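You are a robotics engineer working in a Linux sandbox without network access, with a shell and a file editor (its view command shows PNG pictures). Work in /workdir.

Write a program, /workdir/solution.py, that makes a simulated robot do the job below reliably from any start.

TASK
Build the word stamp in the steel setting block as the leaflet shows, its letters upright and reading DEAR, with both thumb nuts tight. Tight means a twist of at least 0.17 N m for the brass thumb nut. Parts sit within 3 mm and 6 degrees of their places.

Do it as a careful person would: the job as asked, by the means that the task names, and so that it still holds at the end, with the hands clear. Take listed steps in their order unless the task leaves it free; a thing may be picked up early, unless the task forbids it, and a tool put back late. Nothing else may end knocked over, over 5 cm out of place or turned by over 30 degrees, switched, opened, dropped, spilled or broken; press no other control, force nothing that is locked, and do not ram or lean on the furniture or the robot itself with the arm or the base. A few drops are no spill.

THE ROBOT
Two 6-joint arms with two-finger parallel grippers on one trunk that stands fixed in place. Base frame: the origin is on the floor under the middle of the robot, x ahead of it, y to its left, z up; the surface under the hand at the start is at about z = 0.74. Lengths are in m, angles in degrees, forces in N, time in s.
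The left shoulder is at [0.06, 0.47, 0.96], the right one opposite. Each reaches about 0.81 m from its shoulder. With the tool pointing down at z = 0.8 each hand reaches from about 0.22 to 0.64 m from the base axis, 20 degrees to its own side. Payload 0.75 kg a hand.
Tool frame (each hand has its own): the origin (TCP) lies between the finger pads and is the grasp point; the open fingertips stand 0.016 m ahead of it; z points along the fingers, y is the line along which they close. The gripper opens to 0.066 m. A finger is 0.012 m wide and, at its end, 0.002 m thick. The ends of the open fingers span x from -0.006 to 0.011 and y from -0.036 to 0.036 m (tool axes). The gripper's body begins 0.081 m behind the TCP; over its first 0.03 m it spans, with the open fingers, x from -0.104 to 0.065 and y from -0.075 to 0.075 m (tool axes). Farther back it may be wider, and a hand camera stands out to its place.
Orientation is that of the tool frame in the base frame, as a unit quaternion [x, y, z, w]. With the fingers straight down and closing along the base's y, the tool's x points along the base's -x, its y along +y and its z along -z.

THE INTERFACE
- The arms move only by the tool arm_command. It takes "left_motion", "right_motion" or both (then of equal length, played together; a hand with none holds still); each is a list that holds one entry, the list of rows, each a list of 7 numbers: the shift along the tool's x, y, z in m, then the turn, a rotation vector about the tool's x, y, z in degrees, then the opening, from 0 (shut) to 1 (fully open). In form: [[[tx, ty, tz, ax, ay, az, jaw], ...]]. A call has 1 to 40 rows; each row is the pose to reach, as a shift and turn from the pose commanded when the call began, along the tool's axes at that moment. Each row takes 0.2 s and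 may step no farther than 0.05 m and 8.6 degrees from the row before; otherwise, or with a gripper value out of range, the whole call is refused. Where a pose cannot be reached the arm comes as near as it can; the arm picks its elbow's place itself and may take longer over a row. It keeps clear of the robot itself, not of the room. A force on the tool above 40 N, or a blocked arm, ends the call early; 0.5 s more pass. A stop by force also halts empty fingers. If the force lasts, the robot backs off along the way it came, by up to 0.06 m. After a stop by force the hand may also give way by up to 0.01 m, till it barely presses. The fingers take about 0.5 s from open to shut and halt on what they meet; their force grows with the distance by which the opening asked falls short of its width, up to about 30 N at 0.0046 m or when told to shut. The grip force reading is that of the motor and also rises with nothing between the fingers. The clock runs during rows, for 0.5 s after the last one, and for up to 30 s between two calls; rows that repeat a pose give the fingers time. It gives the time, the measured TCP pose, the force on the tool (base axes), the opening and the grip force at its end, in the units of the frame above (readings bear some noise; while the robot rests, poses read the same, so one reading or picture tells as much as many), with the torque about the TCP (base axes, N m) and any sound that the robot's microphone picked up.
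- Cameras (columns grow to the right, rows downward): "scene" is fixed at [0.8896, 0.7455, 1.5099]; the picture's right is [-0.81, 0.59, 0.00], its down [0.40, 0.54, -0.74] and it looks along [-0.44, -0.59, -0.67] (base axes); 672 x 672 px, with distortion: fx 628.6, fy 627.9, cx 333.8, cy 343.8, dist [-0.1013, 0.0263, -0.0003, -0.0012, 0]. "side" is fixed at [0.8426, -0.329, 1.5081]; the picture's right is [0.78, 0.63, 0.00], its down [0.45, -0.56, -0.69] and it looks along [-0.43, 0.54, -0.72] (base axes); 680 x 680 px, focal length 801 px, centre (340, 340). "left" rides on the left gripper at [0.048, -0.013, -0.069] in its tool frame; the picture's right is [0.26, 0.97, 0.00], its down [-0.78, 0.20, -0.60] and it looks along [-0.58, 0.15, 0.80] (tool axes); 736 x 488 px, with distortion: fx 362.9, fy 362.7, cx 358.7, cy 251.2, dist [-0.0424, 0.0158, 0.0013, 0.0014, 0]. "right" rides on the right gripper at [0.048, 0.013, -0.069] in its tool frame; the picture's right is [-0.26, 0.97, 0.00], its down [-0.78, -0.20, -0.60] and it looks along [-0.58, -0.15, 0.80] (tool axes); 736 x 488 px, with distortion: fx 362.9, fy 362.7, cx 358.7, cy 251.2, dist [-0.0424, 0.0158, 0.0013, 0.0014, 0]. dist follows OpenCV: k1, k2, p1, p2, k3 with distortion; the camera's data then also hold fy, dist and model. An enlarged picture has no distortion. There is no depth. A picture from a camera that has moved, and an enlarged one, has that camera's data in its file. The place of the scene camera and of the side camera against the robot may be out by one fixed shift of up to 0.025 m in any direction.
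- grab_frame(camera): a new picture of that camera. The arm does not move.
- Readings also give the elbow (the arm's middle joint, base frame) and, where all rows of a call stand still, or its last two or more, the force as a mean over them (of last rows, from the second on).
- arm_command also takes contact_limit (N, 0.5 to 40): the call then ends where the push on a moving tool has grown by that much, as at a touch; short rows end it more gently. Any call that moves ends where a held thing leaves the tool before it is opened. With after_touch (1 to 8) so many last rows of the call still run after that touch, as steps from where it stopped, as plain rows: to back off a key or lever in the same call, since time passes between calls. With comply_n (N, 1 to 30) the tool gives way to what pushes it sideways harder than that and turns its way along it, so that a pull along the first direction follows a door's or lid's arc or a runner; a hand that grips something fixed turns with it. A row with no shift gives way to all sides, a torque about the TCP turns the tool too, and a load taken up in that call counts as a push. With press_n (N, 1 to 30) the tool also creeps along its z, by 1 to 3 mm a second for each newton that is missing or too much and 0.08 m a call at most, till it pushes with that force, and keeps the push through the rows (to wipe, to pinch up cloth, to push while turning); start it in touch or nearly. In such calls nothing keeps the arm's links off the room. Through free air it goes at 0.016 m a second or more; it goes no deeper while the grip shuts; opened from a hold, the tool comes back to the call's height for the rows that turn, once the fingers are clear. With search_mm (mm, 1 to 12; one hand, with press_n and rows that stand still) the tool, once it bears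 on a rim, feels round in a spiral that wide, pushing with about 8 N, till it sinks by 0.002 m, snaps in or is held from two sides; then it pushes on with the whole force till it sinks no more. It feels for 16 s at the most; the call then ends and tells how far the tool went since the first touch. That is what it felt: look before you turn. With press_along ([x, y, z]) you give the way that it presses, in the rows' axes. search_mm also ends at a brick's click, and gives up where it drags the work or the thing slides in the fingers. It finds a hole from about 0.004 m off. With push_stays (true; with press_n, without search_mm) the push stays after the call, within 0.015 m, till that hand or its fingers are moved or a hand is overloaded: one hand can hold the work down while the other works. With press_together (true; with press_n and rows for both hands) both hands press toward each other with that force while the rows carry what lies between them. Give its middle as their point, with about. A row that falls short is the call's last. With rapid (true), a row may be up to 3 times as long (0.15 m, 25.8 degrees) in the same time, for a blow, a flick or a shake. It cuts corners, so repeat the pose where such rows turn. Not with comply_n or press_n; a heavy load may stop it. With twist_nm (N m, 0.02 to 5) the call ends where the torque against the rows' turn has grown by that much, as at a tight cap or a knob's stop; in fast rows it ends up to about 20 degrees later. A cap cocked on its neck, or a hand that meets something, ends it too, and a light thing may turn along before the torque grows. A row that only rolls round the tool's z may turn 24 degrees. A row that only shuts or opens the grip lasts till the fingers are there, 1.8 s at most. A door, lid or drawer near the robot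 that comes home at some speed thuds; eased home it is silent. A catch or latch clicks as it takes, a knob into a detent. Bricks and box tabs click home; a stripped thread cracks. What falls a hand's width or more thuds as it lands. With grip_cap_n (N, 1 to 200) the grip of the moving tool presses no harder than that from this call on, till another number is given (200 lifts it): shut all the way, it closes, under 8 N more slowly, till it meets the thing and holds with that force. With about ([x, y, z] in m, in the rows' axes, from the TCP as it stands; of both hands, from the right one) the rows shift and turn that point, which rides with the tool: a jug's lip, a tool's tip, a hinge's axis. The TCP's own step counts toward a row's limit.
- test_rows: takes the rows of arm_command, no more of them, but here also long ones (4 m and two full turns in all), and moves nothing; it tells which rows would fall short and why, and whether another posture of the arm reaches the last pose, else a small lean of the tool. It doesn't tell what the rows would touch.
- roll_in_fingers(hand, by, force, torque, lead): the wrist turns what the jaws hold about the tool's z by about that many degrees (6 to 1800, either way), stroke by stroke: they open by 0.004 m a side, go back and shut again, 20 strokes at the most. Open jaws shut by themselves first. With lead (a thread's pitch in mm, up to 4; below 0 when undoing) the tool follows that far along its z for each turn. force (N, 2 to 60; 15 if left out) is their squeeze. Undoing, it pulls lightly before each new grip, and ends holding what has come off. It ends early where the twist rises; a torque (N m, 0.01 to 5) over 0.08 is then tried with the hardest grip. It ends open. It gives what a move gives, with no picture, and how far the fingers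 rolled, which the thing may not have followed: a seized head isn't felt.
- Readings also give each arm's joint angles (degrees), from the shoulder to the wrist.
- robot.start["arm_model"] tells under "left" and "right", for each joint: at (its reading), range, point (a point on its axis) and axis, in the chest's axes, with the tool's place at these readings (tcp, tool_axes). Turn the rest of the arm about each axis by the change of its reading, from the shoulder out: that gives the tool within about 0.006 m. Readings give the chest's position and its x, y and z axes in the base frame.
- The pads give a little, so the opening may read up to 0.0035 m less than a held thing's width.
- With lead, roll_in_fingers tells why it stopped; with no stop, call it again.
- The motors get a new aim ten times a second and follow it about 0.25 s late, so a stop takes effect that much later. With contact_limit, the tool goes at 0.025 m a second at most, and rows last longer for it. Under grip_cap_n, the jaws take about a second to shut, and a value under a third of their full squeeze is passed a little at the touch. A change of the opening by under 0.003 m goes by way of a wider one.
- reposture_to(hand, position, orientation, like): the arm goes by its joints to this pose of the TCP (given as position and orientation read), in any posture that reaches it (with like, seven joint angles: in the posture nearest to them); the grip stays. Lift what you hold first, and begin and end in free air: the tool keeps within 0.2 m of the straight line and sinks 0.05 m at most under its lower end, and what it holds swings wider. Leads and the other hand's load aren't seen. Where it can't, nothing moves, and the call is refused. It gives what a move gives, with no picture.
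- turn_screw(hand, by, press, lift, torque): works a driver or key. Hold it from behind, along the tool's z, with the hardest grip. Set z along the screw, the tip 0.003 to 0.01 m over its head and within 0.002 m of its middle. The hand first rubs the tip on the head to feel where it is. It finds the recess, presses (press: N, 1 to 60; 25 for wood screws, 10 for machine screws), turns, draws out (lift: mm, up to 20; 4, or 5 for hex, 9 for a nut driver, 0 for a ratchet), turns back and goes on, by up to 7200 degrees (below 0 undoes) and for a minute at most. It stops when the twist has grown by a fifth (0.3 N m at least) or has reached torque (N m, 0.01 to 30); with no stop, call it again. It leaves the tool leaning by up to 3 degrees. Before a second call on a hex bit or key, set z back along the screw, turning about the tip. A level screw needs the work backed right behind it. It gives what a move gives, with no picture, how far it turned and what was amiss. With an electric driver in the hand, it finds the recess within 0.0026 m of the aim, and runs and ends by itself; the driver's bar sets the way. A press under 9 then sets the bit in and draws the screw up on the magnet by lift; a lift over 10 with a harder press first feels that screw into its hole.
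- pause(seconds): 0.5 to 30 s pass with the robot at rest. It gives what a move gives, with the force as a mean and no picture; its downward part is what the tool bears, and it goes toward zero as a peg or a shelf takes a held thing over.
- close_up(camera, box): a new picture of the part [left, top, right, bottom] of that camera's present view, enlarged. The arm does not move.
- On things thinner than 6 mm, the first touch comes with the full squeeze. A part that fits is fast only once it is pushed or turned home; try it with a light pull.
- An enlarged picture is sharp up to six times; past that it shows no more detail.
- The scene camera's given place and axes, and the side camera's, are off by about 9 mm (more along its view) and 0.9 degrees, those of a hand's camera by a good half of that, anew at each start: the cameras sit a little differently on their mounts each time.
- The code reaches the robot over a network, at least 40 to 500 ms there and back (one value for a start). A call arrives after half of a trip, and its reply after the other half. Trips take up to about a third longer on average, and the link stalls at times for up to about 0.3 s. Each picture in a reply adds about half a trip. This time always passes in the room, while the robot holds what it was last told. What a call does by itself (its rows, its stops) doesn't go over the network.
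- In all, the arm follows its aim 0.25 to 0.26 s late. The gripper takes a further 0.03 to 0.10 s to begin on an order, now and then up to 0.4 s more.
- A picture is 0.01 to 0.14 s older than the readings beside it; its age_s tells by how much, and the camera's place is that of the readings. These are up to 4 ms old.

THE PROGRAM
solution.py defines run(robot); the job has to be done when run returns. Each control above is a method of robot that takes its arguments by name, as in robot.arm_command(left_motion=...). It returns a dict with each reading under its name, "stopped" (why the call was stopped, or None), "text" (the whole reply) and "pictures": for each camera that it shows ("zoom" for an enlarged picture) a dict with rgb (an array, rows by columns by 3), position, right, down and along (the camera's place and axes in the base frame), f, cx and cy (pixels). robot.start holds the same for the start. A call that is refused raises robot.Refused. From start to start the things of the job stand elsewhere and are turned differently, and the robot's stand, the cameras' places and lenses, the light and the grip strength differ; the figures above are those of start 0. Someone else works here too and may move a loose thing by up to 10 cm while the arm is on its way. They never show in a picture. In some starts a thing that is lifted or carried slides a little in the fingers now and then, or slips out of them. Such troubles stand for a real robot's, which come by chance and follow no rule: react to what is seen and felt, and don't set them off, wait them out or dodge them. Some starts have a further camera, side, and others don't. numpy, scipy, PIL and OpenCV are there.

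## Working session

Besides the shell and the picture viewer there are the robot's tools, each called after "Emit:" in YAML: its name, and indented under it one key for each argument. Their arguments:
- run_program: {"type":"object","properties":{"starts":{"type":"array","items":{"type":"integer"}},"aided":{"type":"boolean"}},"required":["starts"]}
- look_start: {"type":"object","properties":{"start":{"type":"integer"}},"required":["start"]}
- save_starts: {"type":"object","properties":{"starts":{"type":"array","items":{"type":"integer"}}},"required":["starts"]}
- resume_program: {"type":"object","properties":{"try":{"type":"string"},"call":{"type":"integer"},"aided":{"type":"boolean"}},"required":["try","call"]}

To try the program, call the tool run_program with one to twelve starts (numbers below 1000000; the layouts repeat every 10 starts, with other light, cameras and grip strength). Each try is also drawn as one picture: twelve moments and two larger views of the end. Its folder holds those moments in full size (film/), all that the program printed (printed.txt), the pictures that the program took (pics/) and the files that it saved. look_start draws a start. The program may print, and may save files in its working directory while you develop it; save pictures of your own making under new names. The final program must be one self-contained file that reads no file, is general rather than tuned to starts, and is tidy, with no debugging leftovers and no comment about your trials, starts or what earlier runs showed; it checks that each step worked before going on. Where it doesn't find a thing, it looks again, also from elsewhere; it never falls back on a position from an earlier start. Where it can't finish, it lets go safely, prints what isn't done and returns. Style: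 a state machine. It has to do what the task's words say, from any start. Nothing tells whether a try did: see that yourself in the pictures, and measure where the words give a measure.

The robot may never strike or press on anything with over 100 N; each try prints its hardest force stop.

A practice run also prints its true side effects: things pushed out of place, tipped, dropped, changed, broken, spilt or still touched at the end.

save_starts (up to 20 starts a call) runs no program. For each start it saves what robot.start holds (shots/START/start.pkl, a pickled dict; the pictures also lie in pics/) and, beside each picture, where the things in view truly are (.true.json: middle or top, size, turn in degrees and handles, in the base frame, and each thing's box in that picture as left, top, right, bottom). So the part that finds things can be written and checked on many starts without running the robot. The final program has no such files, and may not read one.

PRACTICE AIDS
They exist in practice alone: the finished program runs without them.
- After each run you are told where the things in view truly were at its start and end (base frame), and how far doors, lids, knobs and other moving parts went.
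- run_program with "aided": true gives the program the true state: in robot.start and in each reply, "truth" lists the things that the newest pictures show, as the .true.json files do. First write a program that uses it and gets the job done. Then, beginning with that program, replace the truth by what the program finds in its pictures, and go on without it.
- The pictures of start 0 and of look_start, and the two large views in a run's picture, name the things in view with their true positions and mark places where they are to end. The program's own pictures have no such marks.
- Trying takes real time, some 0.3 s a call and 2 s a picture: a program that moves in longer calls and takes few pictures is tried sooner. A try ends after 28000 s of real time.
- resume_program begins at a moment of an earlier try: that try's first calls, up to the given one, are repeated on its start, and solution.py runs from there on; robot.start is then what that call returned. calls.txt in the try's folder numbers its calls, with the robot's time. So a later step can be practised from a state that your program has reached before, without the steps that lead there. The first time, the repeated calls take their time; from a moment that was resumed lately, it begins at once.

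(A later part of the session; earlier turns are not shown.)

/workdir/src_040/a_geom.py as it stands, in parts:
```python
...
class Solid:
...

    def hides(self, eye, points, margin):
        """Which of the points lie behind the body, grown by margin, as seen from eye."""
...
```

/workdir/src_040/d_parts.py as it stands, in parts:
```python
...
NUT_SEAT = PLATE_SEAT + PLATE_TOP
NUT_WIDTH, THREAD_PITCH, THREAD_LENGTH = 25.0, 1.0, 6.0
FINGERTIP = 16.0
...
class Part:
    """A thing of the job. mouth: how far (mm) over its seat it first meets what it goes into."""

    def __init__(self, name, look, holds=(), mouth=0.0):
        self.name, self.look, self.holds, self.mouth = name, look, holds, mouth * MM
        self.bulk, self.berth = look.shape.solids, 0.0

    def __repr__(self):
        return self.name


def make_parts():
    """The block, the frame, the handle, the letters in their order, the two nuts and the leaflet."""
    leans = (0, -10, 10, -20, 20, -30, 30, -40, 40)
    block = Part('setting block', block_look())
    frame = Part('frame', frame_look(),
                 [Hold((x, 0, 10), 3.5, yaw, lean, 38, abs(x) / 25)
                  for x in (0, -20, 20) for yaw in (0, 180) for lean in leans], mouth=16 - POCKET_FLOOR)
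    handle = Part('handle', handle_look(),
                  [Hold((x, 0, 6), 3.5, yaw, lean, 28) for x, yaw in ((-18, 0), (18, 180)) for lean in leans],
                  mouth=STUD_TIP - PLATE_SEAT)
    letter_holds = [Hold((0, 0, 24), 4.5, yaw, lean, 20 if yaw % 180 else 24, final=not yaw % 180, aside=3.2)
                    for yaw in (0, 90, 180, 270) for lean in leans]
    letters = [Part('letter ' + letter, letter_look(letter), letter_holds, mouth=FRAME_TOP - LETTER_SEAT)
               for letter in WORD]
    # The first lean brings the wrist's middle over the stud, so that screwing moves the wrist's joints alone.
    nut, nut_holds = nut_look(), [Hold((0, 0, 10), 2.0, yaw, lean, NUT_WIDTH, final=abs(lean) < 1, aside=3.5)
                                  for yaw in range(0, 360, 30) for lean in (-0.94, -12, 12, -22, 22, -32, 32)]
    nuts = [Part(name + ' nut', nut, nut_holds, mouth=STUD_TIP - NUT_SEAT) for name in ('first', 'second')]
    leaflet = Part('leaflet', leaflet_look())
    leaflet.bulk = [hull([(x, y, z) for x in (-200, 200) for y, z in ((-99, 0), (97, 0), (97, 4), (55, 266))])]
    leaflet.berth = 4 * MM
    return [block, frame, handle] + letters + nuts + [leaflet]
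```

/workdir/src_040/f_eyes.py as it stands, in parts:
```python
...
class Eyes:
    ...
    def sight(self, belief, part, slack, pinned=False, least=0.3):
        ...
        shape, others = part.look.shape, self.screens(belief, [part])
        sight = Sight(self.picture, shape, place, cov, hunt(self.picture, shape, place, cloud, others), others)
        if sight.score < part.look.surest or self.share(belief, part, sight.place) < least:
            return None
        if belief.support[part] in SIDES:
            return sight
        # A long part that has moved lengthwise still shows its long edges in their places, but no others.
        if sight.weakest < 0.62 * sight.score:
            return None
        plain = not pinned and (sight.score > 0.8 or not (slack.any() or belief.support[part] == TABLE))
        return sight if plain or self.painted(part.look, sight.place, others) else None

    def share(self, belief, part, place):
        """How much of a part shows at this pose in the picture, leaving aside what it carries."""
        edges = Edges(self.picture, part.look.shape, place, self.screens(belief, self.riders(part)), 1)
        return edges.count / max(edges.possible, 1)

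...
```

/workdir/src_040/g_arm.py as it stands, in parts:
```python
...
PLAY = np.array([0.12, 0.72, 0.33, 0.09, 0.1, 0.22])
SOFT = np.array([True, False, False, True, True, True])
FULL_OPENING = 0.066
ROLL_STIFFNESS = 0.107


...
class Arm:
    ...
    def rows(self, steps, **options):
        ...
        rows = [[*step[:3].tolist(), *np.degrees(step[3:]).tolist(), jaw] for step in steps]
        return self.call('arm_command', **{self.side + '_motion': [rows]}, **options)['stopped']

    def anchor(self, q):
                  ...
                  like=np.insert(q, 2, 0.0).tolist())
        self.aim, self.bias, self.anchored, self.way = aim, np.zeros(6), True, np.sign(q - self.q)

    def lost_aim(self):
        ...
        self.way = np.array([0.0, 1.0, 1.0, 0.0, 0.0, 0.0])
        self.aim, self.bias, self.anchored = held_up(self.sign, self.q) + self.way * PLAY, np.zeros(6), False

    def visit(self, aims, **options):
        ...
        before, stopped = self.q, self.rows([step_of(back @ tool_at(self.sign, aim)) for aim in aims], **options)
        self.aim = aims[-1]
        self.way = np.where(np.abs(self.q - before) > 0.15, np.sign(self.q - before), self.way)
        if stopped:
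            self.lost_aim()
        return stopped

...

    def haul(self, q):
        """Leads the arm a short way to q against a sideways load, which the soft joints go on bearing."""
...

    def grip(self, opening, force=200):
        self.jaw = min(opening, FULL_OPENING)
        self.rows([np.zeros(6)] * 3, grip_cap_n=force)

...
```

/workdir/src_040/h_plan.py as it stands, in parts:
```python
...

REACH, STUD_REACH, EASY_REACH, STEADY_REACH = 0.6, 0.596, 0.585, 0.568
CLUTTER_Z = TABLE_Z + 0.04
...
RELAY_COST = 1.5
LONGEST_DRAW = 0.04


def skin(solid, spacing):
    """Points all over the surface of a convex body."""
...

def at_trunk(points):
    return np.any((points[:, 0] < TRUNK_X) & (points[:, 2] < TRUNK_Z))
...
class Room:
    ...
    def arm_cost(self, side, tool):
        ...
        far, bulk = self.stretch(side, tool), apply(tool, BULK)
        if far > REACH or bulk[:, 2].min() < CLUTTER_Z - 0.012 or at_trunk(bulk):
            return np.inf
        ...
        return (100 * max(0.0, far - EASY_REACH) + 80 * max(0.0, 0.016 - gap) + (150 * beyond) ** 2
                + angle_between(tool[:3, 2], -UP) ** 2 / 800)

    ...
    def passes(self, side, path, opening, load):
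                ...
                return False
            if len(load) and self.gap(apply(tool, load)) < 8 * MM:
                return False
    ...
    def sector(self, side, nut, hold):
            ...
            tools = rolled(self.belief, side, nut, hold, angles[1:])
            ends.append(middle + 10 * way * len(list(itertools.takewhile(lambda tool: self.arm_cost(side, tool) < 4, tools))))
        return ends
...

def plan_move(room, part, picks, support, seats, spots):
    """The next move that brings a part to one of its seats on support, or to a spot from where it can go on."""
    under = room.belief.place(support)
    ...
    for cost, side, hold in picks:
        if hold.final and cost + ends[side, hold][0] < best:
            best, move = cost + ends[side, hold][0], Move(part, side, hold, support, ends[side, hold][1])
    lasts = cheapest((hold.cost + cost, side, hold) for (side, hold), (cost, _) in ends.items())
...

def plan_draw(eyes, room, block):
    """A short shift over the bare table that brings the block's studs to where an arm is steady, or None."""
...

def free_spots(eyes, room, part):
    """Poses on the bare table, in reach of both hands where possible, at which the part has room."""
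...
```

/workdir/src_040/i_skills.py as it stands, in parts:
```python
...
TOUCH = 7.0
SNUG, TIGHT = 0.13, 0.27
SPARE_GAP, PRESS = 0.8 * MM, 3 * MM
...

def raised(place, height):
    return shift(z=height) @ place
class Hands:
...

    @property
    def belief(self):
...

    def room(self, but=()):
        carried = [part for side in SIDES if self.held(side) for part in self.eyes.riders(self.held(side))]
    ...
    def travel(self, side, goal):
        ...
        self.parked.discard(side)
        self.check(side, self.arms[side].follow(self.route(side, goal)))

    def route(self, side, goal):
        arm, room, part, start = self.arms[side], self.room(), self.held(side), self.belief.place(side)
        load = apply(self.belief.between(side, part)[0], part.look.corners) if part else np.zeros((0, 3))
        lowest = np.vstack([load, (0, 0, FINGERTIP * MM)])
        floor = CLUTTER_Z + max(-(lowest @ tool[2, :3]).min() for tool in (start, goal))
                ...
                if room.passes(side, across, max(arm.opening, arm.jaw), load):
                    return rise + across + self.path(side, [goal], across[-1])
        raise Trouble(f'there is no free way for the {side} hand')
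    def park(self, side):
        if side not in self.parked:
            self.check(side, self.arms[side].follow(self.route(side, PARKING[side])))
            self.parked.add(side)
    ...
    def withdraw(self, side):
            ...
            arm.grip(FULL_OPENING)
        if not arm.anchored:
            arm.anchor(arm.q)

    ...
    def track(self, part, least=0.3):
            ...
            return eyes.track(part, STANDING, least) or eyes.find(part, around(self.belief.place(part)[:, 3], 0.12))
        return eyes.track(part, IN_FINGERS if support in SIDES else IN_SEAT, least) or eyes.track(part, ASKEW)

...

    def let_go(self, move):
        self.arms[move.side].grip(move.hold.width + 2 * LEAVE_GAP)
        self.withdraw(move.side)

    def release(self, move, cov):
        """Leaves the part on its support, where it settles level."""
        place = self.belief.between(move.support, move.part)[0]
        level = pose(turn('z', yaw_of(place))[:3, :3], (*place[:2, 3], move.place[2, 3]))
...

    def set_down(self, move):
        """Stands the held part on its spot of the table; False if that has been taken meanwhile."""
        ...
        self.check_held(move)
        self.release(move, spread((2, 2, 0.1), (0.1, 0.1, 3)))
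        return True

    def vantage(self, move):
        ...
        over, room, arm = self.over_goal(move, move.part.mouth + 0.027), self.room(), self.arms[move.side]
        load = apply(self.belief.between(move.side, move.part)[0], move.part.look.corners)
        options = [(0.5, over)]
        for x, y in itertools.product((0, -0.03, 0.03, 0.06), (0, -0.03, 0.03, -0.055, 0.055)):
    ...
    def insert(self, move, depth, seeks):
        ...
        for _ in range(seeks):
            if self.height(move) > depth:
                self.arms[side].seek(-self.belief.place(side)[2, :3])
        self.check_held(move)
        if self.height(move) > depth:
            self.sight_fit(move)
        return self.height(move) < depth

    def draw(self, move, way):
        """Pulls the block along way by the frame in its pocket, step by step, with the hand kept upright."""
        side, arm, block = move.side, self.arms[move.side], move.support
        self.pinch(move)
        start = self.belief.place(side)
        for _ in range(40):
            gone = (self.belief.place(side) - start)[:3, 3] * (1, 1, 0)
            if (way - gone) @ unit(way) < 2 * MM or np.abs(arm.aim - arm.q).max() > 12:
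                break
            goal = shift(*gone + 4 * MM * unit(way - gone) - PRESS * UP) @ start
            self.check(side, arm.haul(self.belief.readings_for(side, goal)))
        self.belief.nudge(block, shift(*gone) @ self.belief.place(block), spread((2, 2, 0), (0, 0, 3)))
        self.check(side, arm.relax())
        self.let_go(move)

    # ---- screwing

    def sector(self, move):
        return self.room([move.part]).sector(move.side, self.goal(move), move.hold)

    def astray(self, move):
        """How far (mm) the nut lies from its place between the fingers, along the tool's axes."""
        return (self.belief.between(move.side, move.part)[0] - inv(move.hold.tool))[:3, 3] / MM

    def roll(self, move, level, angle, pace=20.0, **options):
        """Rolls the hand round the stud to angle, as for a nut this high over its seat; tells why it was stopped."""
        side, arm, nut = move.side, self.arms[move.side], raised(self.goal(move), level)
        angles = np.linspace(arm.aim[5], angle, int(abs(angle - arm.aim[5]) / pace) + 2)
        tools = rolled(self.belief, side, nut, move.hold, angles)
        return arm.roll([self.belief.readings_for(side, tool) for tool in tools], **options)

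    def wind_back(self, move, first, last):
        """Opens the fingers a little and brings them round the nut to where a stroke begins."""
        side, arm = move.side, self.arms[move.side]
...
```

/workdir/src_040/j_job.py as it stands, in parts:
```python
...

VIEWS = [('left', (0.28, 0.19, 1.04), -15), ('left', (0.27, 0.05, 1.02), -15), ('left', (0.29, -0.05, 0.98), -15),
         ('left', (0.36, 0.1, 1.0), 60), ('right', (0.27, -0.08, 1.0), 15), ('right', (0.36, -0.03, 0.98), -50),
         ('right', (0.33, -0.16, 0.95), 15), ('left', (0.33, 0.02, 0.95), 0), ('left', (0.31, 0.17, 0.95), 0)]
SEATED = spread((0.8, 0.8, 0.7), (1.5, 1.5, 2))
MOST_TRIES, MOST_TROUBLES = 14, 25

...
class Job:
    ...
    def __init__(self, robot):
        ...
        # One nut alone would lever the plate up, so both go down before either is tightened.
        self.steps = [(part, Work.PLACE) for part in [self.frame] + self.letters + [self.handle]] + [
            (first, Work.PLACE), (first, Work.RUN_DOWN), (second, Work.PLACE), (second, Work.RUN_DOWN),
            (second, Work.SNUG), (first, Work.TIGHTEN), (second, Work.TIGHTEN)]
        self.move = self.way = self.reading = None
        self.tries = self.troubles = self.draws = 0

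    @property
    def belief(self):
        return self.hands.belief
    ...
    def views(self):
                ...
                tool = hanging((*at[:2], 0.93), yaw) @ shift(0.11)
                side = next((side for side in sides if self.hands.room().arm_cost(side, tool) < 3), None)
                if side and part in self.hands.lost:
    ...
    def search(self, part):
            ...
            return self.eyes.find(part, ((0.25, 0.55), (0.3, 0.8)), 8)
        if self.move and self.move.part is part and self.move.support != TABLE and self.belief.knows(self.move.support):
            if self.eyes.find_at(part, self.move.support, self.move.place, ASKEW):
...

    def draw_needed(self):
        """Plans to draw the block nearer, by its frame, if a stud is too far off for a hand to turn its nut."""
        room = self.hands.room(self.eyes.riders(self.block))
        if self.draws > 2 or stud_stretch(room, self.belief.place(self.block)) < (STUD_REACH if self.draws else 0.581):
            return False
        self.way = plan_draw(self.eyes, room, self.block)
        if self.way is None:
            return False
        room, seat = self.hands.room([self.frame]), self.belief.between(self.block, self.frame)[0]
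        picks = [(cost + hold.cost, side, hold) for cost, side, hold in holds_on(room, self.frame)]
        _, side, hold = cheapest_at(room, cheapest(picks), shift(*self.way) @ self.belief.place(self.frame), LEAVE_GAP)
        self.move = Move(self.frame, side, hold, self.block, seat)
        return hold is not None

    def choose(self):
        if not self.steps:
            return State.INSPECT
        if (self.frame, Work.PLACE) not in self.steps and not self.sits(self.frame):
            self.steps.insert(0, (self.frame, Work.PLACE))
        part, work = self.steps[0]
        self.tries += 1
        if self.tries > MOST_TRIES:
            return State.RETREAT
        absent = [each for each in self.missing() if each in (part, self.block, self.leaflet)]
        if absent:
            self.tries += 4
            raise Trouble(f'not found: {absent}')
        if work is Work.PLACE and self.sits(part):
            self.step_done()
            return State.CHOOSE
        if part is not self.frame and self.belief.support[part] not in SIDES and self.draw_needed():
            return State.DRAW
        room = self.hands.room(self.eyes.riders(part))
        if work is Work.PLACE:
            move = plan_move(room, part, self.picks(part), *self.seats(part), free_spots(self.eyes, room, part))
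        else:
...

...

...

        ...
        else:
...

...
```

```bash
cd /workdir && cat > /tmp/e1.py <<'E'
exec(open('/workdir/tools/ed.py').read())
# ---- geometry: skin as a method
sub('a_geom.py','''    def hides(self, eye, points, margin):''','''    def skin(self, spacing):
        """Points all over the surface."""
        points = []
        for a, b, c in self.points[ConvexHull(self.points).simplices]:
            n = int(np.linalg.norm([b - a, c - b, a - c], axis=1).max() / spacing) + 1
            points += [a + ((b - a) * i + (c - a) * j) / n for i in range(n + 1) for j in range(n + 1 - i)]
        points = np.array(points)
        return np.vstack([self.points, points[np.unique(np.round(points / spacing), axis=0, return_index=True)[1]]])

    def hides(self, eye, points, margin):''')
cut('h_plan.py','def skin(solid','def at_trunk','''FINGERS = np.vstack([solid.skin(spacing * MM) for solid, spacing in zip(fingers_shape(MM).solids, (5, 9, 5, 9))])
BULK = np.vstack([solid.skin(16 * MM) for solid in (
    box(-34, 28, -75, 75, -111, -81), box(-27, 29, -55, 55, -81, -62), box(-115, -34, -28, 28, -150, -90),
    box(28, 72, -40, 40, -111, -58), drum(0, (-240, 40), (-111, 40)))])


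''')
sub('h_plan.py','''LONGEST_DRAW = 0.04


FINGERS''','''LONGEST_DRAW = 0.04
FINGERS''')
sub('h_plan.py','REACH, STUD_REACH, EASY_REACH, STEADY_REACH = 0.6, 0.596, 0.585, 0.568','REACH, STUD_REACH, EASY_REACH, STEADY_REACH = 0.6, 0.594, 0.585, 0.57')
sub('h_plan.py','''        if far > REACH or bulk[:, 2].min() < CLUTTER_Z - 0.012 or at_trunk(bulk):''','''        lowest = bulk[:, 2].min()
        if far > REACH or lowest < TABLE_Z + 0.015 or at_trunk(bulk):''')
sub('h_plan.py','''                + angle_between(tool[:3, 2], -UP) ** 2 / 800)''','''                + 100 * max(0.0, TABLE_Z + 0.03 - lowest) + angle_between(tool[:3, 2], -UP) ** 2 / 800)''')
sub('h_plan.py','self.gap(apply(tool, load)) < 8 * MM','self.gap(apply(tool, load)) < 12 * MM')
sub('h_plan.py','''            ends.append(middle + 10 * way * len(list(itertools.takewhile(lambda tool: self.arm_cost(side, tool) < 4, tools))))''',
'''            free = itertools.takewhile(lambda tool: self.arm_cost(side, tool) < 4, tools)
            ends.append(middle + 10 * way * len(list(free)))''')
sub('h_plan.py','''def plan_move(room, part, picks, support, seats, spots):
    """The next move that brings a part to one of its seats on support, or to a spot from where it can go on."""''',
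'''def plan_move(room, part, picks, support, seats, spots, misses):
    """The next move that brings a part to one of its seats on support, or to a spot from where it can go on.

    Each miss of the seat with the present hold speaks for setting the part down and taking it anew.
    """''')
sub('h_plan.py','''        if hold.final and cost + ends[side, hold][0] < best:
            best, move = cost + ends[side, hold][0], Move(part, side, hold, support, ends[side, hold][1])''',
'''        cost += 0.6 * misses + (ends[side, hold][0] if hold.final else np.inf)
        if cost < best:
            best, move = cost, Move(part, side, hold, support, ends[side, hold][1])''')
cut('h_plan.py','def plan_draw(','def free_spots','''def draws_of(eyes, room, block, side):
    """The draws (cost, way) of the block over the table that an arm can make. It is stiff only toward its shoulder."""
    place = room.belief.place(block)
    heading = unit((shoulder_of(SIDES[side]) - place[:3, 3]) * (1, 1, 0))
    rim = apply(place, [np.add(a, share * np.subtract(b, a)) * MM
                        for a, b in rectangle(160, 62, 8) for share in np.linspace(0, 1, 20)])
    cost = 0.03
    for length in np.arange(0.012, 0.11, 0.004):
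        ahead = rim + heading * (length + 4 * MM)
        if room.gap(ahead) < 3 * MM:
            return
        cost += 0.01 * np.mean(~eyes.at_cells(eyes.bare, ahead))
        yield cost + 0.5 * length, length * heading


def plan_draw(eyes, room, block, sides, drawn):
    """The hand and the way of the next draw that brings the block's studs to where the arms are steady.

    drawn is the way that the block has been drawn so far. The way is nought where no draw is worth it.
    """
    options = []
    for draws in itertools.product(*([(0.0, np.zeros(3)), *draws_of(eyes, room, block, side)] for side in sides)):
        costs, ways = zip(*draws)
        far = stud_stretch(room, shift(*sum(ways)) @ room.belief.place(block))
        cost = (sum(costs) + 5 * max(0.0, far - STEADY_REACH) + 30 * max(0.0, far - STUD_REACH)
                + 10 * max(0.0, np.linalg.norm(drawn + sum(ways)) - LONGEST_DRAW))
        longer = np.linalg.norm(ways, axis=1).argmax()
        options.append((cost, sides[longer], ways[longer]))
    return cheapest(options)[0][1:]


''')
# ---- parts
sub('d_parts.py','''    """A thing of the job. mouth: how far (mm) over its seat it first meets what it goes into."""

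    def __init__(self, name, look, holds=(), mouth=0.0):
        self.name, self.look, self.holds, self.mouth = name, look, holds, mouth * MM
        self.bulk, self.berth = look.shape.solids, 0.0
''','''    """A thing of the job.

    mouth: how far (mm) over its seat it first meets what it goes into; play: how loosely it sits there.
    """

    def __init__(self, name, look, holds=(), mouth=0.0, play=None):
        self.name, self.look, self.holds, self.mouth, self.play = name, look, holds, mouth * MM, play
        self.bulk, self.berth = look.shape.solids, 0.0
        self.skin = Solid(look.corners).skin(8 * MM) if holds else None
''')
cut('d_parts.py','    leans = (0, -10','    leaflet = Part(','''    leans = (0, -10, 10, -20, 20, -30, 30, -40, 40)
    block = Part('setting block', block_look())
    frame = Part('frame', frame_look(),
                 [Hold((x, 0, 10), 2.5, yaw, lean, 38, abs(x) / 25)
                  for x in (0, -20, 20) for yaw in (0, 180) for lean in leans],
                 16 - POCKET_FLOOR, spread((0.25, 0.25, 0.1), (0.1, 0.05, 0.2)))
    handle = Part('handle', handle_look(),
                  [Hold((x, 0, 6), 3.5, yaw, lean, 28) for x, yaw in ((-18, 0), (18, 180)) for lean in leans],
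                  STUD_TIP - PLATE_SEAT, spread((0.2, 0.2, 0.15), (0.15, 0.1, 0.2)))
    letter_holds = [Hold((0, 0, 24), 4.5, yaw, lean, 20 if yaw % 180 else 24, final=not yaw % 180, aside=3.2)
                    for yaw in (0, 90, 180, 270) for lean in leans + (-35, 35, -45, 45)]
    letters = [Part('letter ' + letter, letter_look(letter), letter_holds, FRAME_TOP - LETTER_SEAT,
                    spread((0.3, 0.3, 0.15), (0.5, 0.5, 1.5))) for letter in WORD]
    # The first lean brings the wrist's middle over the stud, so that screwing moves the wrist's joints alone.
    nut, nut_holds = nut_look(), [Hold((0, 0, 10), 2.0, yaw, lean, NUT_WIDTH, final=abs(lean) < 2, aside=4.0)
                                  for yaw in range(0, 360, 30) for lean in (-1.07, -12, 12, -22, 22, -32, 32, -40, 40)]
    nuts = [Part(name + ' nut', nut, nut_holds, STUD_TIP - NUT_SEAT, spread((0.15, 0.15, 0.4), 0.5))
            for name in ('first', 'second')]
''')
sub('d_parts.py','NUT_WIDTH, THREAD_PITCH, THREAD_LENGTH = 25.0, 1.0, 6.0','NUT_WIDTH, THREAD_PITCH, THREAD_LENGTH = 25.0, 1.0, 6.2')
# ---- eyes
cut('f_eyes.py','        sight = Sight(self.picture, shape, place, cov, hunt(self.picture, shape, place, cloud','        plain = not pinned','''        sight = Sight(self.picture, shape, place, cov, hunt(self.picture, shape, place, cloud, others), others)
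        if not pinned:
            unmoved = Sight(self.picture, shape, place, cov, place, others)
            if unmoved.score + unmoved.weakest / 2 + 0.1 > sight.score + sight.weakest / 2:
                sight = unmoved
        if sight.score < part.look.surest or self.share(belief, part, sight.place) < least:
            return None
        if belief.support[part] in SIDES:
            return sight
        # A long part that has moved lengthwise still shows its long edges in their places, but no others.
        moved = np.abs(step_of(inv(place) @ sight.place))
        still = not pinned and moved[:2].max() < 1.5 * MM and np.degrees(moved[5]) < 1.5
        if sight.weakest < (0.45 if still else 0.62) * sight.score:
            return None
''')
# ---- arm
sub('g_arm.py','SOFT = np.array([True, False, False, True, True, True])\n','')
sub('g_arm.py','ROLL_STIFFNESS = 0.107\n','')
sub('g_arm.py','''        return self.call('arm_command', **{self.side + '_motion': [rows]}, **options)['stopped']''',
'''        stopped = self.call('arm_command', **{self.side + '_motion': [rows]}, **options)['stopped']
        if stopped:
            self.lost_aim()
        return stopped''')
sub('g_arm.py','self.aim, self.bias, self.anchored, self.way = aim, np.zeros(6), True, np.sign(q - self.q)','self.aim, self.bias, self.way = aim, np.zeros(6), np.sign(q - self.q)')
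sub('g_arm.py','self.aim, self.bias, self.anchored = held_up(self.sign, self.q) + self.way * PLAY, np.zeros(6), False','self.aim, self.bias = held_up(self.sign, self.q) + self.way * PLAY, np.zeros(6)')
sub('g_arm.py','''        self.aim = aims[-1]
        self.way = np.where(np.abs(self.q - before) > 0.15, np.sign(self.q - before), self.way)
        if stopped:
            self.lost_aim()
        return stopped''','''        if not stopped:
            self.aim = aims[-1]
            self.way = np.where(np.abs(self.q - before) > 0.15, np.sign(self.q - before), self.way)
        return stopped''')
cut('g_arm.py','    def haul(self, q)','    def grip(self','''    def haul(self, path):
        """Leads the arm slowly along a path against a load, whose drag must not count toward the bias."""
        bias = self.bias.copy()
        stopped = self.follow(path, pace=0.12)
        self.bias = bias
        return stopped

    def relax(self):
        """Takes the aim back to where the arm is, so that it no longer pulls or presses."""
        return self.visit(list(np.linspace(self.aim, held_up(self.sign, self.q) + self.bias, 4)[1:]))

    def roll(self, path, free, **options):
        """Plays a path that mainly turns the last joint; a free hand shows how far its aim is out.

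        That shakes all joints but the shoulder loose, so elbow and wrist make up for where it sticks.
        """
        rates, fix = jacobian(self.sign, self.q)[:3], np.zeros(6)
        fix[2:5] = np.linalg.solve(rates[:, 2:5], rates[:, 1] * np.clip(path[0][1] - self.q[1], -PLAY[1], PLAY[1]))
        stopped = self.visit([held_up(self.sign, q) + self.bias + fix for q in path[:1] + path + path[-1:]], **options)
        if free and not stopped:
            miss = path[-1] + fix - self.q
            miss[1] -= np.clip(miss[1], -PLAY[1], PLAY[1])
            self.bias[:5] += 0.5 * np.clip(miss[:5], -1, 1)
        return stopped

    def follow(self, *legs, pace=1.0):
        """Leads the arm along paths of joint readings, halting between them; tells why it was stopped, if it was."""
        aims, turning_point = [self.aim], self.q.copy()
        led = np.zeros(6, bool)
        for leg in legs:
            marks = aims[-1:]
            for q in leg:
                moved = np.abs(q - turning_point) > 0.03
                self.way = np.where(moved, np.sign(q - turning_point), self.way)
                turning_point = np.where(moved, q, turning_point)
                led |= moved
                aim = held_up(self.sign, q) + self.bias + self.way * PLAY
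                marks += line(self.sign, marks[-1], np.where(led, aim, self.aim), 0.04)
            aims += self.paced(marks, pace) + marks[-1:]
        aims += aims[-1:]
        while len(aims) > 1:
            back = inv(tool_at(self.sign, aims[0]))
            steps = [step_of(back @ tool_at(self.sign, aim)) for aim in aims[1:41]]
            count = next((i for i, step in enumerate(steps) if np.linalg.norm(step[3:]) > 2.8), len(steps))
            stopped = self.rows(steps[:count])
            if stopped:
                return stopped
            aims = aims[count:]
            self.aim = aims[0]
        short = step_of(inv(self.tool) @ tool_at(self.sign, legs[-1][-1]))
        if np.linalg.norm(short[:3]) > 0.03 or np.degrees(np.linalg.norm(short[3:])) > 10:
            self.lost_aim()
            return 'it fell short'
        self.bias += 0.4 * led * np.clip(legs[-1][-1] - self.q, -1, 1)
        return None

    def paced(self, aims, pace):
        """The aims as rows of an even pace that starts and ends gently."""
        tools = [tool_at(self.sign, aim) for aim in aims]
        steps = [step_of(inv(a) @ b) for a, b in zip(tools, tools[1:])]
        costs = [max(np.linalg.norm(s[:3]) / 0.035, np.degrees(np.linalg.norm(s[3:])) / 7.5) + 1e-6 for s in steps]
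        marks = np.r_[0, np.cumsum(costs)] / pace
        times = np.linspace(0, 1, int(1.3 * marks[-1] + 1.5 * np.sqrt(marks[-1])) + 2)[1:]
        along = marks[-1] * (0.5 * times + 0.5 * times ** 2 * (3 - 2 * times))
        return list(np.array([np.interp(along, marks, joint) for joint in np.array(aims).T]).T)

''')
sub('g_arm.py','''    def grip(self, opening, force=200):
        self.jaw = min(opening, FULL_OPENING)
        self.rows([np.zeros(6)] * 3, grip_cap_n=force)''','''    def grip(self, opening):
        self.jaw = min(opening, FULL_OPENING)
        self.rows([np.zeros(6)] * 3)''')
E
python /tmp/e1.py && grep -n "grip_cap\|grip(.*," src/*.py
```

```text
src/g_arm.py:174:    def grip(self, opening):
```

```bash
cd /workdir && cat > /tmp/e2.py <<'E'
exec(open('/workdir/tools/ed.py').read())
f='i_skills.py'
cut(f,'SNUG, TIGHT','def raised','''BITE, SNUG, FIRM, TIGHT = 0.1, 0.14, 0.2, 0.27
SPARE_GAP, PRESS = 0.8 * MM, 3 * MM
STANDING, SET_DOWN, DRAGGED = (spread((mm, mm, 0.1), (0.1, 0.1, mm)) for mm in (6, 2.5, 1.5))
IN_FINGERS, ASKEW, ALONG_STUD = spread(2, 5), spread(5, 10), spread((0, 0, 2), 0)


''')
sub(f,'self.arms[side].follow(self.route(side, goal))','self.arms[side].follow(*self.route(side, goal))')
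sub(f,'self.arms[side].follow(self.route(side, PARKING[side]))','self.arms[side].follow(*self.route(side, PARKING[side]))')
sub(f,'''        arm, room, part, start = self.arms[side], self.room(), self.held(side), self.belief.place(side)
        load = apply(self.belief.between(side, part)[0], part.look.corners) if part else np.zeros((0, 3))
''','''        arm, room, load, start = self.arms[side], self.room(), self.load(side), self.belief.place(side)
''')
sub(f,'return rise + across + self.path(side, [goal], across[-1])','return rise, across, self.path(side, [goal], across[-1])')
sub(f,'''    def room(self, but=()):''','''    def load(self, side):
        """Points all over what a hand holds, in its tool frame."""
        part = self.held(side)
        return apply(self.belief.between(side, part)[0], part.skin) if part else np.zeros((0, 3))

    def room(self, but=()):''')
sub(f,'''        if not arm.anchored:
            arm.anchor(arm.q)''','''        arm.anchor(arm.q)''')
sub(f,'''        return eyes.track(part, IN_FINGERS if support in SIDES else IN_SEAT, least) or eyes.track(part, ASKEW)''',
'''        if support in SIDES:
            return eyes.track(part, IN_FINGERS, least) or eyes.track(part, ASKEW)
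        return eyes.confirm(part, least)''')
cut(f,'    def let_go(self','    def set_down(','''    def let_go(self, move):
        arm = self.arms[move.side]
        arm.relax()
        arm.grip(move.hold.width + 2 * LEAVE_GAP)
        self.withdraw(move.side)

''')
sub(f,'''        self.release(move, spread((2, 2, 0.1), (0.1, 0.1, 3)))
        return True''','''        place = self.belief.between(TABLE, move.part)[0]
        self.belief.seat(move.part, TABLE, shift(*place[:2, 3]) @ turn('z', yaw_of(place)), SET_DOWN)
        self.let_go(move)
        return True''')
sub(f,'''        load = apply(self.belief.between(move.side, move.part)[0], move.part.look.corners)
        options = [(0.5, over)]''','''        load, options = self.load(move.side), [(0.5, over)]''')
cut(f,'''        if self.height(move) > depth:
            self.sight_fit(move)''',None,'''        if self.height(move) > depth:
            self.sight_fit(move)
        self.belief.loosen(self.belief.stack(move.support)[0], DRAGGED)
        return self.height(move) < depth

    def draw(self, move, way):
        """Pulls the block along way by the frame in its pocket."""
        side, arm, block = move.side, self.arms[move.side], move.support
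        self.pinch(move)
        start = self.belief.place(side)
        tools = [shift(*share * way - PRESS * UP) @ start for share in np.linspace(0, 1.05, 6)]
        stopped = arm.haul(self.path(side, tools))
        gone = (self.belief.place(side) - start)[:2, 3]
        self.belief.nudge(block, shift(*gone) @ self.belief.place(block), SET_DOWN)
        self.check(side, stopped)
        self.let_go(move)

    # ---- screwing

    def sector(self, move):
        return self.room([move.part]).sector(move.side, self.goal(move), move.hold)

    def astray(self, move):
        """How far (mm) the nut lies from its place between the fingers, along the tool's axes."""
        return (self.belief.between(move.side, move.part)[0] - inv(move.hold.tool))[:3, 3] / MM

    def roll(self, move, level, angle, free, **options):
        """Rolls the hand round the stud to angle, as for a nut this high over its seat; tells why it was stopped."""
        side, arm, nut = move.side, self.arms[move.side], raised(self.goal(move), level)
        angles = np.linspace(arm.aim[5], angle + arm.bias[5], int(abs(angle - arm.aim[5]) / 20) + 2) - arm.bias[5]
        tools = rolled(self.belief, side, nut, move.hold, angles)
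        return arm.roll([self.belief.readings_for(side, tool) for tool in tools], free, **options)

    def sight_nut(self, move):
        self.look(move.side)
        self.confirm_all(but=[move.part])
        if not self.eyes.track(move.part, ALONG_STUD):
            self.lose(move.part)
            raise Trouble(f'the {move.part} is not on its stud')

    def wind_back(self, move, first, last):
        """Opens the fingers a little and brings them round the nut to where a stroke begins."""
        side, arm = move.side, self.arms[move.side]
        arm.grip(move.hold.width + 2 * STROKE_GAP)
        for _ in range(6):
            self.check(side, self.roll(move, self.height(move), first, True))
            if abs(self.astray(move)[2]) < 3.5:
                self.sight_nut(move)
                x, y, z = self.astray(move)
                if -2.2 < x < 3 and abs(y) < 2.5 and abs(z) < 3.5:
                    return
            self.check(side, self.roll(move, self.height(move), first + np.clip(last - first, -50, 50), True))
        raise Trouble(f'the fingers do not come to rest round the {move.part}')

    def level(self, move):
        """The height over its seat of a nut that lay just right in the fingers as they are now."""
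        return self.height(move) + self.astray(move)[2] * MM

    def stroke(self, move, level, angle, **options):
        """Turns the gripped nut on till the last joint is at angle; tells whether a twist stopped it short."""
        arm = self.arms[move.side]
        before, stopped = arm.q[5], self.roll(move, level, angle, False, **options)
        turns = abs(arm.q[5] - before) / 360
        lower = np.clip(self.height(move) + 0.5 * MM, 0, turns * THREAD_PITCH * MM)
        self.belief.nudge(move.part, raised(self.belief.place(move.part), -lower), spread((0, 0, 0.15 * turns), 0))
        if np.linalg.norm(self.astray(move)[:2]) > 7 or 'torque' not in (stopped or 'torque'):
            raise Trouble(f'the hand was pushed off the {move.part}')
        return bool(stopped)

    def start_thread(self, move):
        """Turns the held nut on the end of its thread, so that it takes."""
        self.belief.seat(move.part, move.support, raised(move.place, THREAD_LENGTH * MM), move.part.play)
        self.stroke(move, self.level(move) - PRESS, self.sector(move)[1], twist_nm=FIRM)

    def spare(self, move):
        """How far (degrees) the nut can be turned till it is just short of the plate."""
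        return 360 * (self.height(move) - SPARE_GAP) / (THREAD_PITCH * MM)

    def run_down(self, move):
        """Spins the nut down till it is just short of the plate."""
        first, last = self.sector(move)
        for _ in range(int(360 * (THREAD_LENGTH / THREAD_PITCH + 4) / abs(last - first)) + 1):
            if self.spare(move) < 60:
                return
            self.wind_back(move, first, last)
            self.pinch(move)
            spare = max(self.spare(move), 0)
            met = self.stroke(move, self.level(move) - PRESS, first + np.clip(last - first, -spare, spare), twist_nm=FIRM)
            if met and self.height(move) < 2 * MM:
                return
        raise Trouble(f'the {move.part} does not come down')

    def tighten(self, move, twist):
        """Turns the nut on till it takes this twist, or is firm and slips in the pads; tells how far it ran loose.

        The twists are readings, which exceed the true ones by the wrist's friction of about 0.025 N m.
        """
        arm, (first, last), loose = self.arms[move.side], self.sector(move), 0
        for _ in range(int(360 * 3.5 / abs(last - first)) + 1):
            self.wind_back(move, first, last)
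            self.pinch(move)
            level, felt, firm_at = self.level(move) - PRESS / 3, [], []
            while abs(last - arm.q[5]) > 6 and np.linalg.norm(self.astray(move)[:2]) < 4.5:
                step = 6 if len(felt) < 2 or max(felt[-2:]) > BITE else 18
                self.stroke(move, level, arm.aim[5] + np.clip(last - arm.aim[5], -step, step))
                felt.append(arm.torque)
                loose += step * (arm.torque < SNUG)
                if arm.torque > FIRM:
                    firm_at.append(self.astray(move)[:2])
                slips = len(firm_at) > 1 and np.linalg.norm(firm_at[-1] - firm_at[0]) > 2
                if arm.torque > twist or len(firm_at) > 5 or slips:
                    return loose
        raise Trouble(f'the {move.part} does not take a twist of {twist} N m')
''')
f='j_job.py'
sub(f,"('left', (0.29, -0.05, 0.98), -15)","('left', (0.28, -0.02, 0.97), -15)")
sub(f,'SEATED = spread((0.8, 0.8, 0.7), (1.5, 1.5, 2))\n','')
cut(f,'''        self.steps = [(part, Work.PLACE) for part in [self.frame] + self.letters''','    @property','''        self.steps = [(part, Work.PLACE) for part in [self.frame] + self.letters + [self.handle]] + [
            (first, Work.PLACE), (first, Work.RUN_DOWN), (second, Work.PLACE), (second, Work.SNUG),
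            (first, Work.TIGHTEN), (second, Work.TIGHTEN)]
        self.move = self.way = self.reading = None
        self.drawn = np.zeros(3)
        self.tries = self.misses = self.troubles = self.draws = self.rounds = 0

''')
sub(f,'self.hands.room().arm_cost(side, tool) < 3','self.hands.room().arm_cost(side, tool) < 1')
sub(f,'''        if self.move and self.move.part is part and''','''        if self.belief.knows(part) and self.eyes.track(part, STANDING):
            return True
        if self.move and self.move.part is part and''')
cut(f,'    def draw_needed','    # ---- handling','''    def draw_needed(self):
        """Plans to draw the block nearer, by its frame, if a stud is too far off for a hand to turn its nut well."""
        room = self.hands.room(self.eyes.riders(self.block))
        if self.draws > 3 or stud_stretch(room, self.belief.place(self.block)) < STEADY_REACH + 7 * MM:
            return False
        near = self.hands.room([self.frame])
        picks = holds_on(near, self.frame)
        sides = [side for side in SIDES if any(side in pick for pick in picks)]
        if not sides:
            return False
        side, self.way = plan_draw(self.eyes, room, self.block, sides, self.drawn)
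        end = shift(*self.way) @ self.belief.place(self.frame)
        hold = cheapest_at(near, [pick for pick in picks if side in pick], end, LEAVE_GAP)[2]
        if not (hold and self.way.any()):
            return False
        self.move = Move(self.frame, side, hold, self.block, self.belief.between(self.block, self.frame)[0])
        return True

    def choose(self):
        if not self.steps:
            return State.INSPECT
        part, work = self.steps[0]
        self.tries += 1
        if self.tries > MOST_TRIES:
            return State.RETREAT
        absent = [each for each in self.missing() if each in (part, self.block, self.leaflet)]
        if absent:
            self.tries += 4
            raise Trouble(f'not found: {absent}')
        seat = self.seat_of(part)
        if seat is None and work is not Work.PLACE:
            self.steps.insert(0, (part, Work.PLACE))
            return State.CHOOSE
        if seat is not None and work is Work.PLACE:
            self.belief.seat(part, self.belief.support[part], seat, part.play)
            self.step_done()
            return State.CHOOSE
        held = self.belief.support[part] in SIDES
        if part is not self.frame and not held and self.draw_needed():
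            return State.DRAW
        room = self.hands.room(self.eyes.riders(part))
        if work is Work.PLACE:
            spots = free_spots(self.eyes, room, part)
            move = plan_move(room, part, self.picks(part), *self.seats(part), spots, self.misses * held)
        else:
            move = plan_screwing(room, part, self.frame, shift(*seat[:2, 3], NUT_SEAT * MM))
        if move is None:
            raise Trouble(f'there is no way to get at the {part}')
        self.move = move
        if work is not Work.PLACE:
            return State.SCREW
        return self.carry() if held else State.PICK

''')
sub(f,'''        self.hands.grasp(self.move)
''','''        self.hands.grasp(self.move)
        self.misses = 0
''')
cut(f,'''        # Feeling round with a long part''','''    # ---- ending''','''        # Feeling round with a long part that is half in would drag the block, so those are aimed anew first.
        if not hands.insert(move, depth, 0 if move.part in (self.frame, self.handle) and self.misses < 2 else 2):
            print(f'The {move.part} did not go in.')
            self.misses += 1
            hands.withdraw(move.side)
            return State.CHOOSE
        if move.part in self.nuts:
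            hands.start_thread(move)
        else:
            self.belief.seat(move.part, move.support, move.place, move.part.play)
        hands.let_go(move)
        return State.VERIFY

    def seat_of(self, part):
        """The seat that a part is believed to be in, or None. That of a nut is as high as the nut is on its stud."""
        if self.belief.support.get(part) not in self.parts:
            return None
        if part in self.nuts:
            x, y, z = self.belief.between(self.frame, part)[0][:3, 3] / MM
            threaded = np.hypot(abs(x) - STUD_X, y) < 2.5 and -2 < z - NUT_SEAT < THREAD_LENGTH + 2.5
            return shift(np.sign(x) * STUD_X * MM, 0, z * MM) if threaded else None
        support, seats = self.seats(part)
        for seat in seats:
            off = np.abs(step_of(inv(seat) @ self.belief.between(support, part)[0]))
            if off[:3].max() < 2.4 * MM and np.degrees(off[3:].max()) < 4.5:
                return seat
        return None

    def verify(self):
        part, side = self.move.part, self.move.side
        self.hands.look(side)
        for below in self.belief.stack(part)[:-1]:
            self.hands.track(below)
        if not self.eyes.track(part, ASKEW):
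            self.hands.lose(part)
            raise Trouble(f'the {part} is not where it was left')
        return State.CHOOSE

    def draw(self):
        if self.hands.reach(self.move):
            start = self.belief.place(self.block)
            self.draws, self.drawn = self.draws + 1, self.drawn + self.way
            self.hands.draw(self.move, self.way)
            self.hands.sight_anew(self.move.side, self.frame)
            self.drawn += (self.belief.place(self.block) - start)[:3, 3] - self.way
        return State.CHOOSE

    def screw(self):
        move, hands, (nut, work) = self.move, self.hands, self.steps[0]
        self.belief.seat(nut, self.frame, raised(move.place, hands.height(move)), nut.play)
        if not hands.reach(move):
            return State.CHOOSE
        hands.run_down(move)
        loose = work is not Work.RUN_DOWN and hands.tighten(move, TIGHT if work is Work.TIGHTEN else SNUG)
        hands.let_go(move)
        self.step_done()
        # A nut that still had some way to go has pressed the plate down, which may have eased the other one.
        if not self.steps and loose > 25 and self.rounds < 3:
            self.rounds += 1
            self.steps = [(other, Work.TIGHTEN) for other in self.nuts if other is not nut]
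        return State.CHOOSE

''')
cut(f,'''        self.steps = [(part, Work.PLACE) for part in [self.frame, self.handle] + self.nuts if not''','''    def recover''','''        for part in [self.handle] + self.nuts:
            if not self.eyes.confirm(part):
                self.eyes.track(part, ASKEW)
            if self.seat_of(part) is None:
                self.steps.append((part, Work.PLACE))
        return State.RETREAT

''')
f='/workdir/tools/devlog.py'
cut(f,'def _roll(s,r,move','_wrap(Hands,\'roll\'','''def _roll(s,r,move,level,angle,free,**k):
    arm=s.arms[move.side]; log('      roll%s q5 %.0f twist %.3f T %.3f Fz %.0f h %.2f lvl %.1f'%('' if free else '*',arm.q[5],arm.sign*(arm.q[5]-arm.aim[5])*.107,arm.torque,arm.push,s.height(move)*1e3,level*1e3),'astray',s.astray(move).round(1),'lag',(arm.aim-arm.q)[1:3],*(['bias',arm.bias[:5]] if free else []),r or '')
''')
sub(f,"_wrap(Arm,'haul',lambda s,r,q:log('      haul lag',s.aim-s.q,'miss',q-s.q))","_wrap(Arm,'haul',lambda s,r,p:log('      haul lag',s.aim-s.q,'miss',p[-1]-s.q))\n_wrap(Hands,'tighten',lambda s,r,m,t:log('      tightened to',t,'loose',r))")
cut(f,"_FL=open(",'MOST_TROUBLES=7','')
sub(f,"_wrap(Job,'sits',lambda s,r,p:log('      sits',p,r,_rel(s,p)))","_wrap(Job,'seat_of',lambda s,r,p:log('      sits',p,r is not None,_rel(s,p)))")
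E
python /tmp/e2.py && python tools/build.py z && awk 'length>120{print FILENAME": "FNR}' src/*.py; cat tools/scr.py; ls exp | tr '\n' ' '
```

```text
2131 lines
src/c_kin.py: 44
src/i_skills.py: 388
src/j_job.py: 84
"""scr.py run [from] [to]: screwing lines of a log"""
import sys,re
a=int(sys.argv[2]) if len(sys.argv)>2 else 0; b=int(sys.argv[3]) if len(sys.argv)>3 else 10**9; n=0; on=False; w=''
for l in open(sys.argv[1]+'/log.txt'):
    m=re.match(r'\s+#(\d+).* w (\S+) g (\S+)',l)
    if m: n=int(m[1]); w=m[2]+'/'+m[3]
    if l.startswith('=='): on='SCREW' in l or 'INSERT' in l and 'nut' in l
    if a<=n<=b and (on and re.match(r'\s+(roll|wound|sector|surprise|inserted)|==',l) or l.startswith(('!!','>>'))):
        print(n,re.sub(r'\s+',' ',l).replace('[ ','[').replace(' ]',']').replace('stopped in ','').replace('; the commanded pose is now the measured one','').strip()[:190],w if 'roll*' in l else '')
base.py c1.py c1a.py c1b.py c1c.py dims.py err.py err2.py err3.py fing.py fing2.py glyph.py glyph2.py leaf.py m1.py m1a.py m1b.py m2.py m3.py m3a.py m3b.py m4.py m4a.py m5.py m5a.py m6.py m6a.py m7.py m7a.py t_bare.py t_blk.py t_cal.py t_comp.py t_comp2.py t_find.py t_frame.py t_leaf.py t_lim.py t_plan.py t_plan2.py t_plan3.py t_r.py t_rad.py t_rect.py t_replay.py t_score.py t_survey.py t_zoom.py tt12.pkl tt2.pkl tt22.pkl x_back.py x_big.py x_ins.py x_meas.py x_roll.py x_roll2.py x_roll3.py x_scr.py x_shift.py x_trunk.py 
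```

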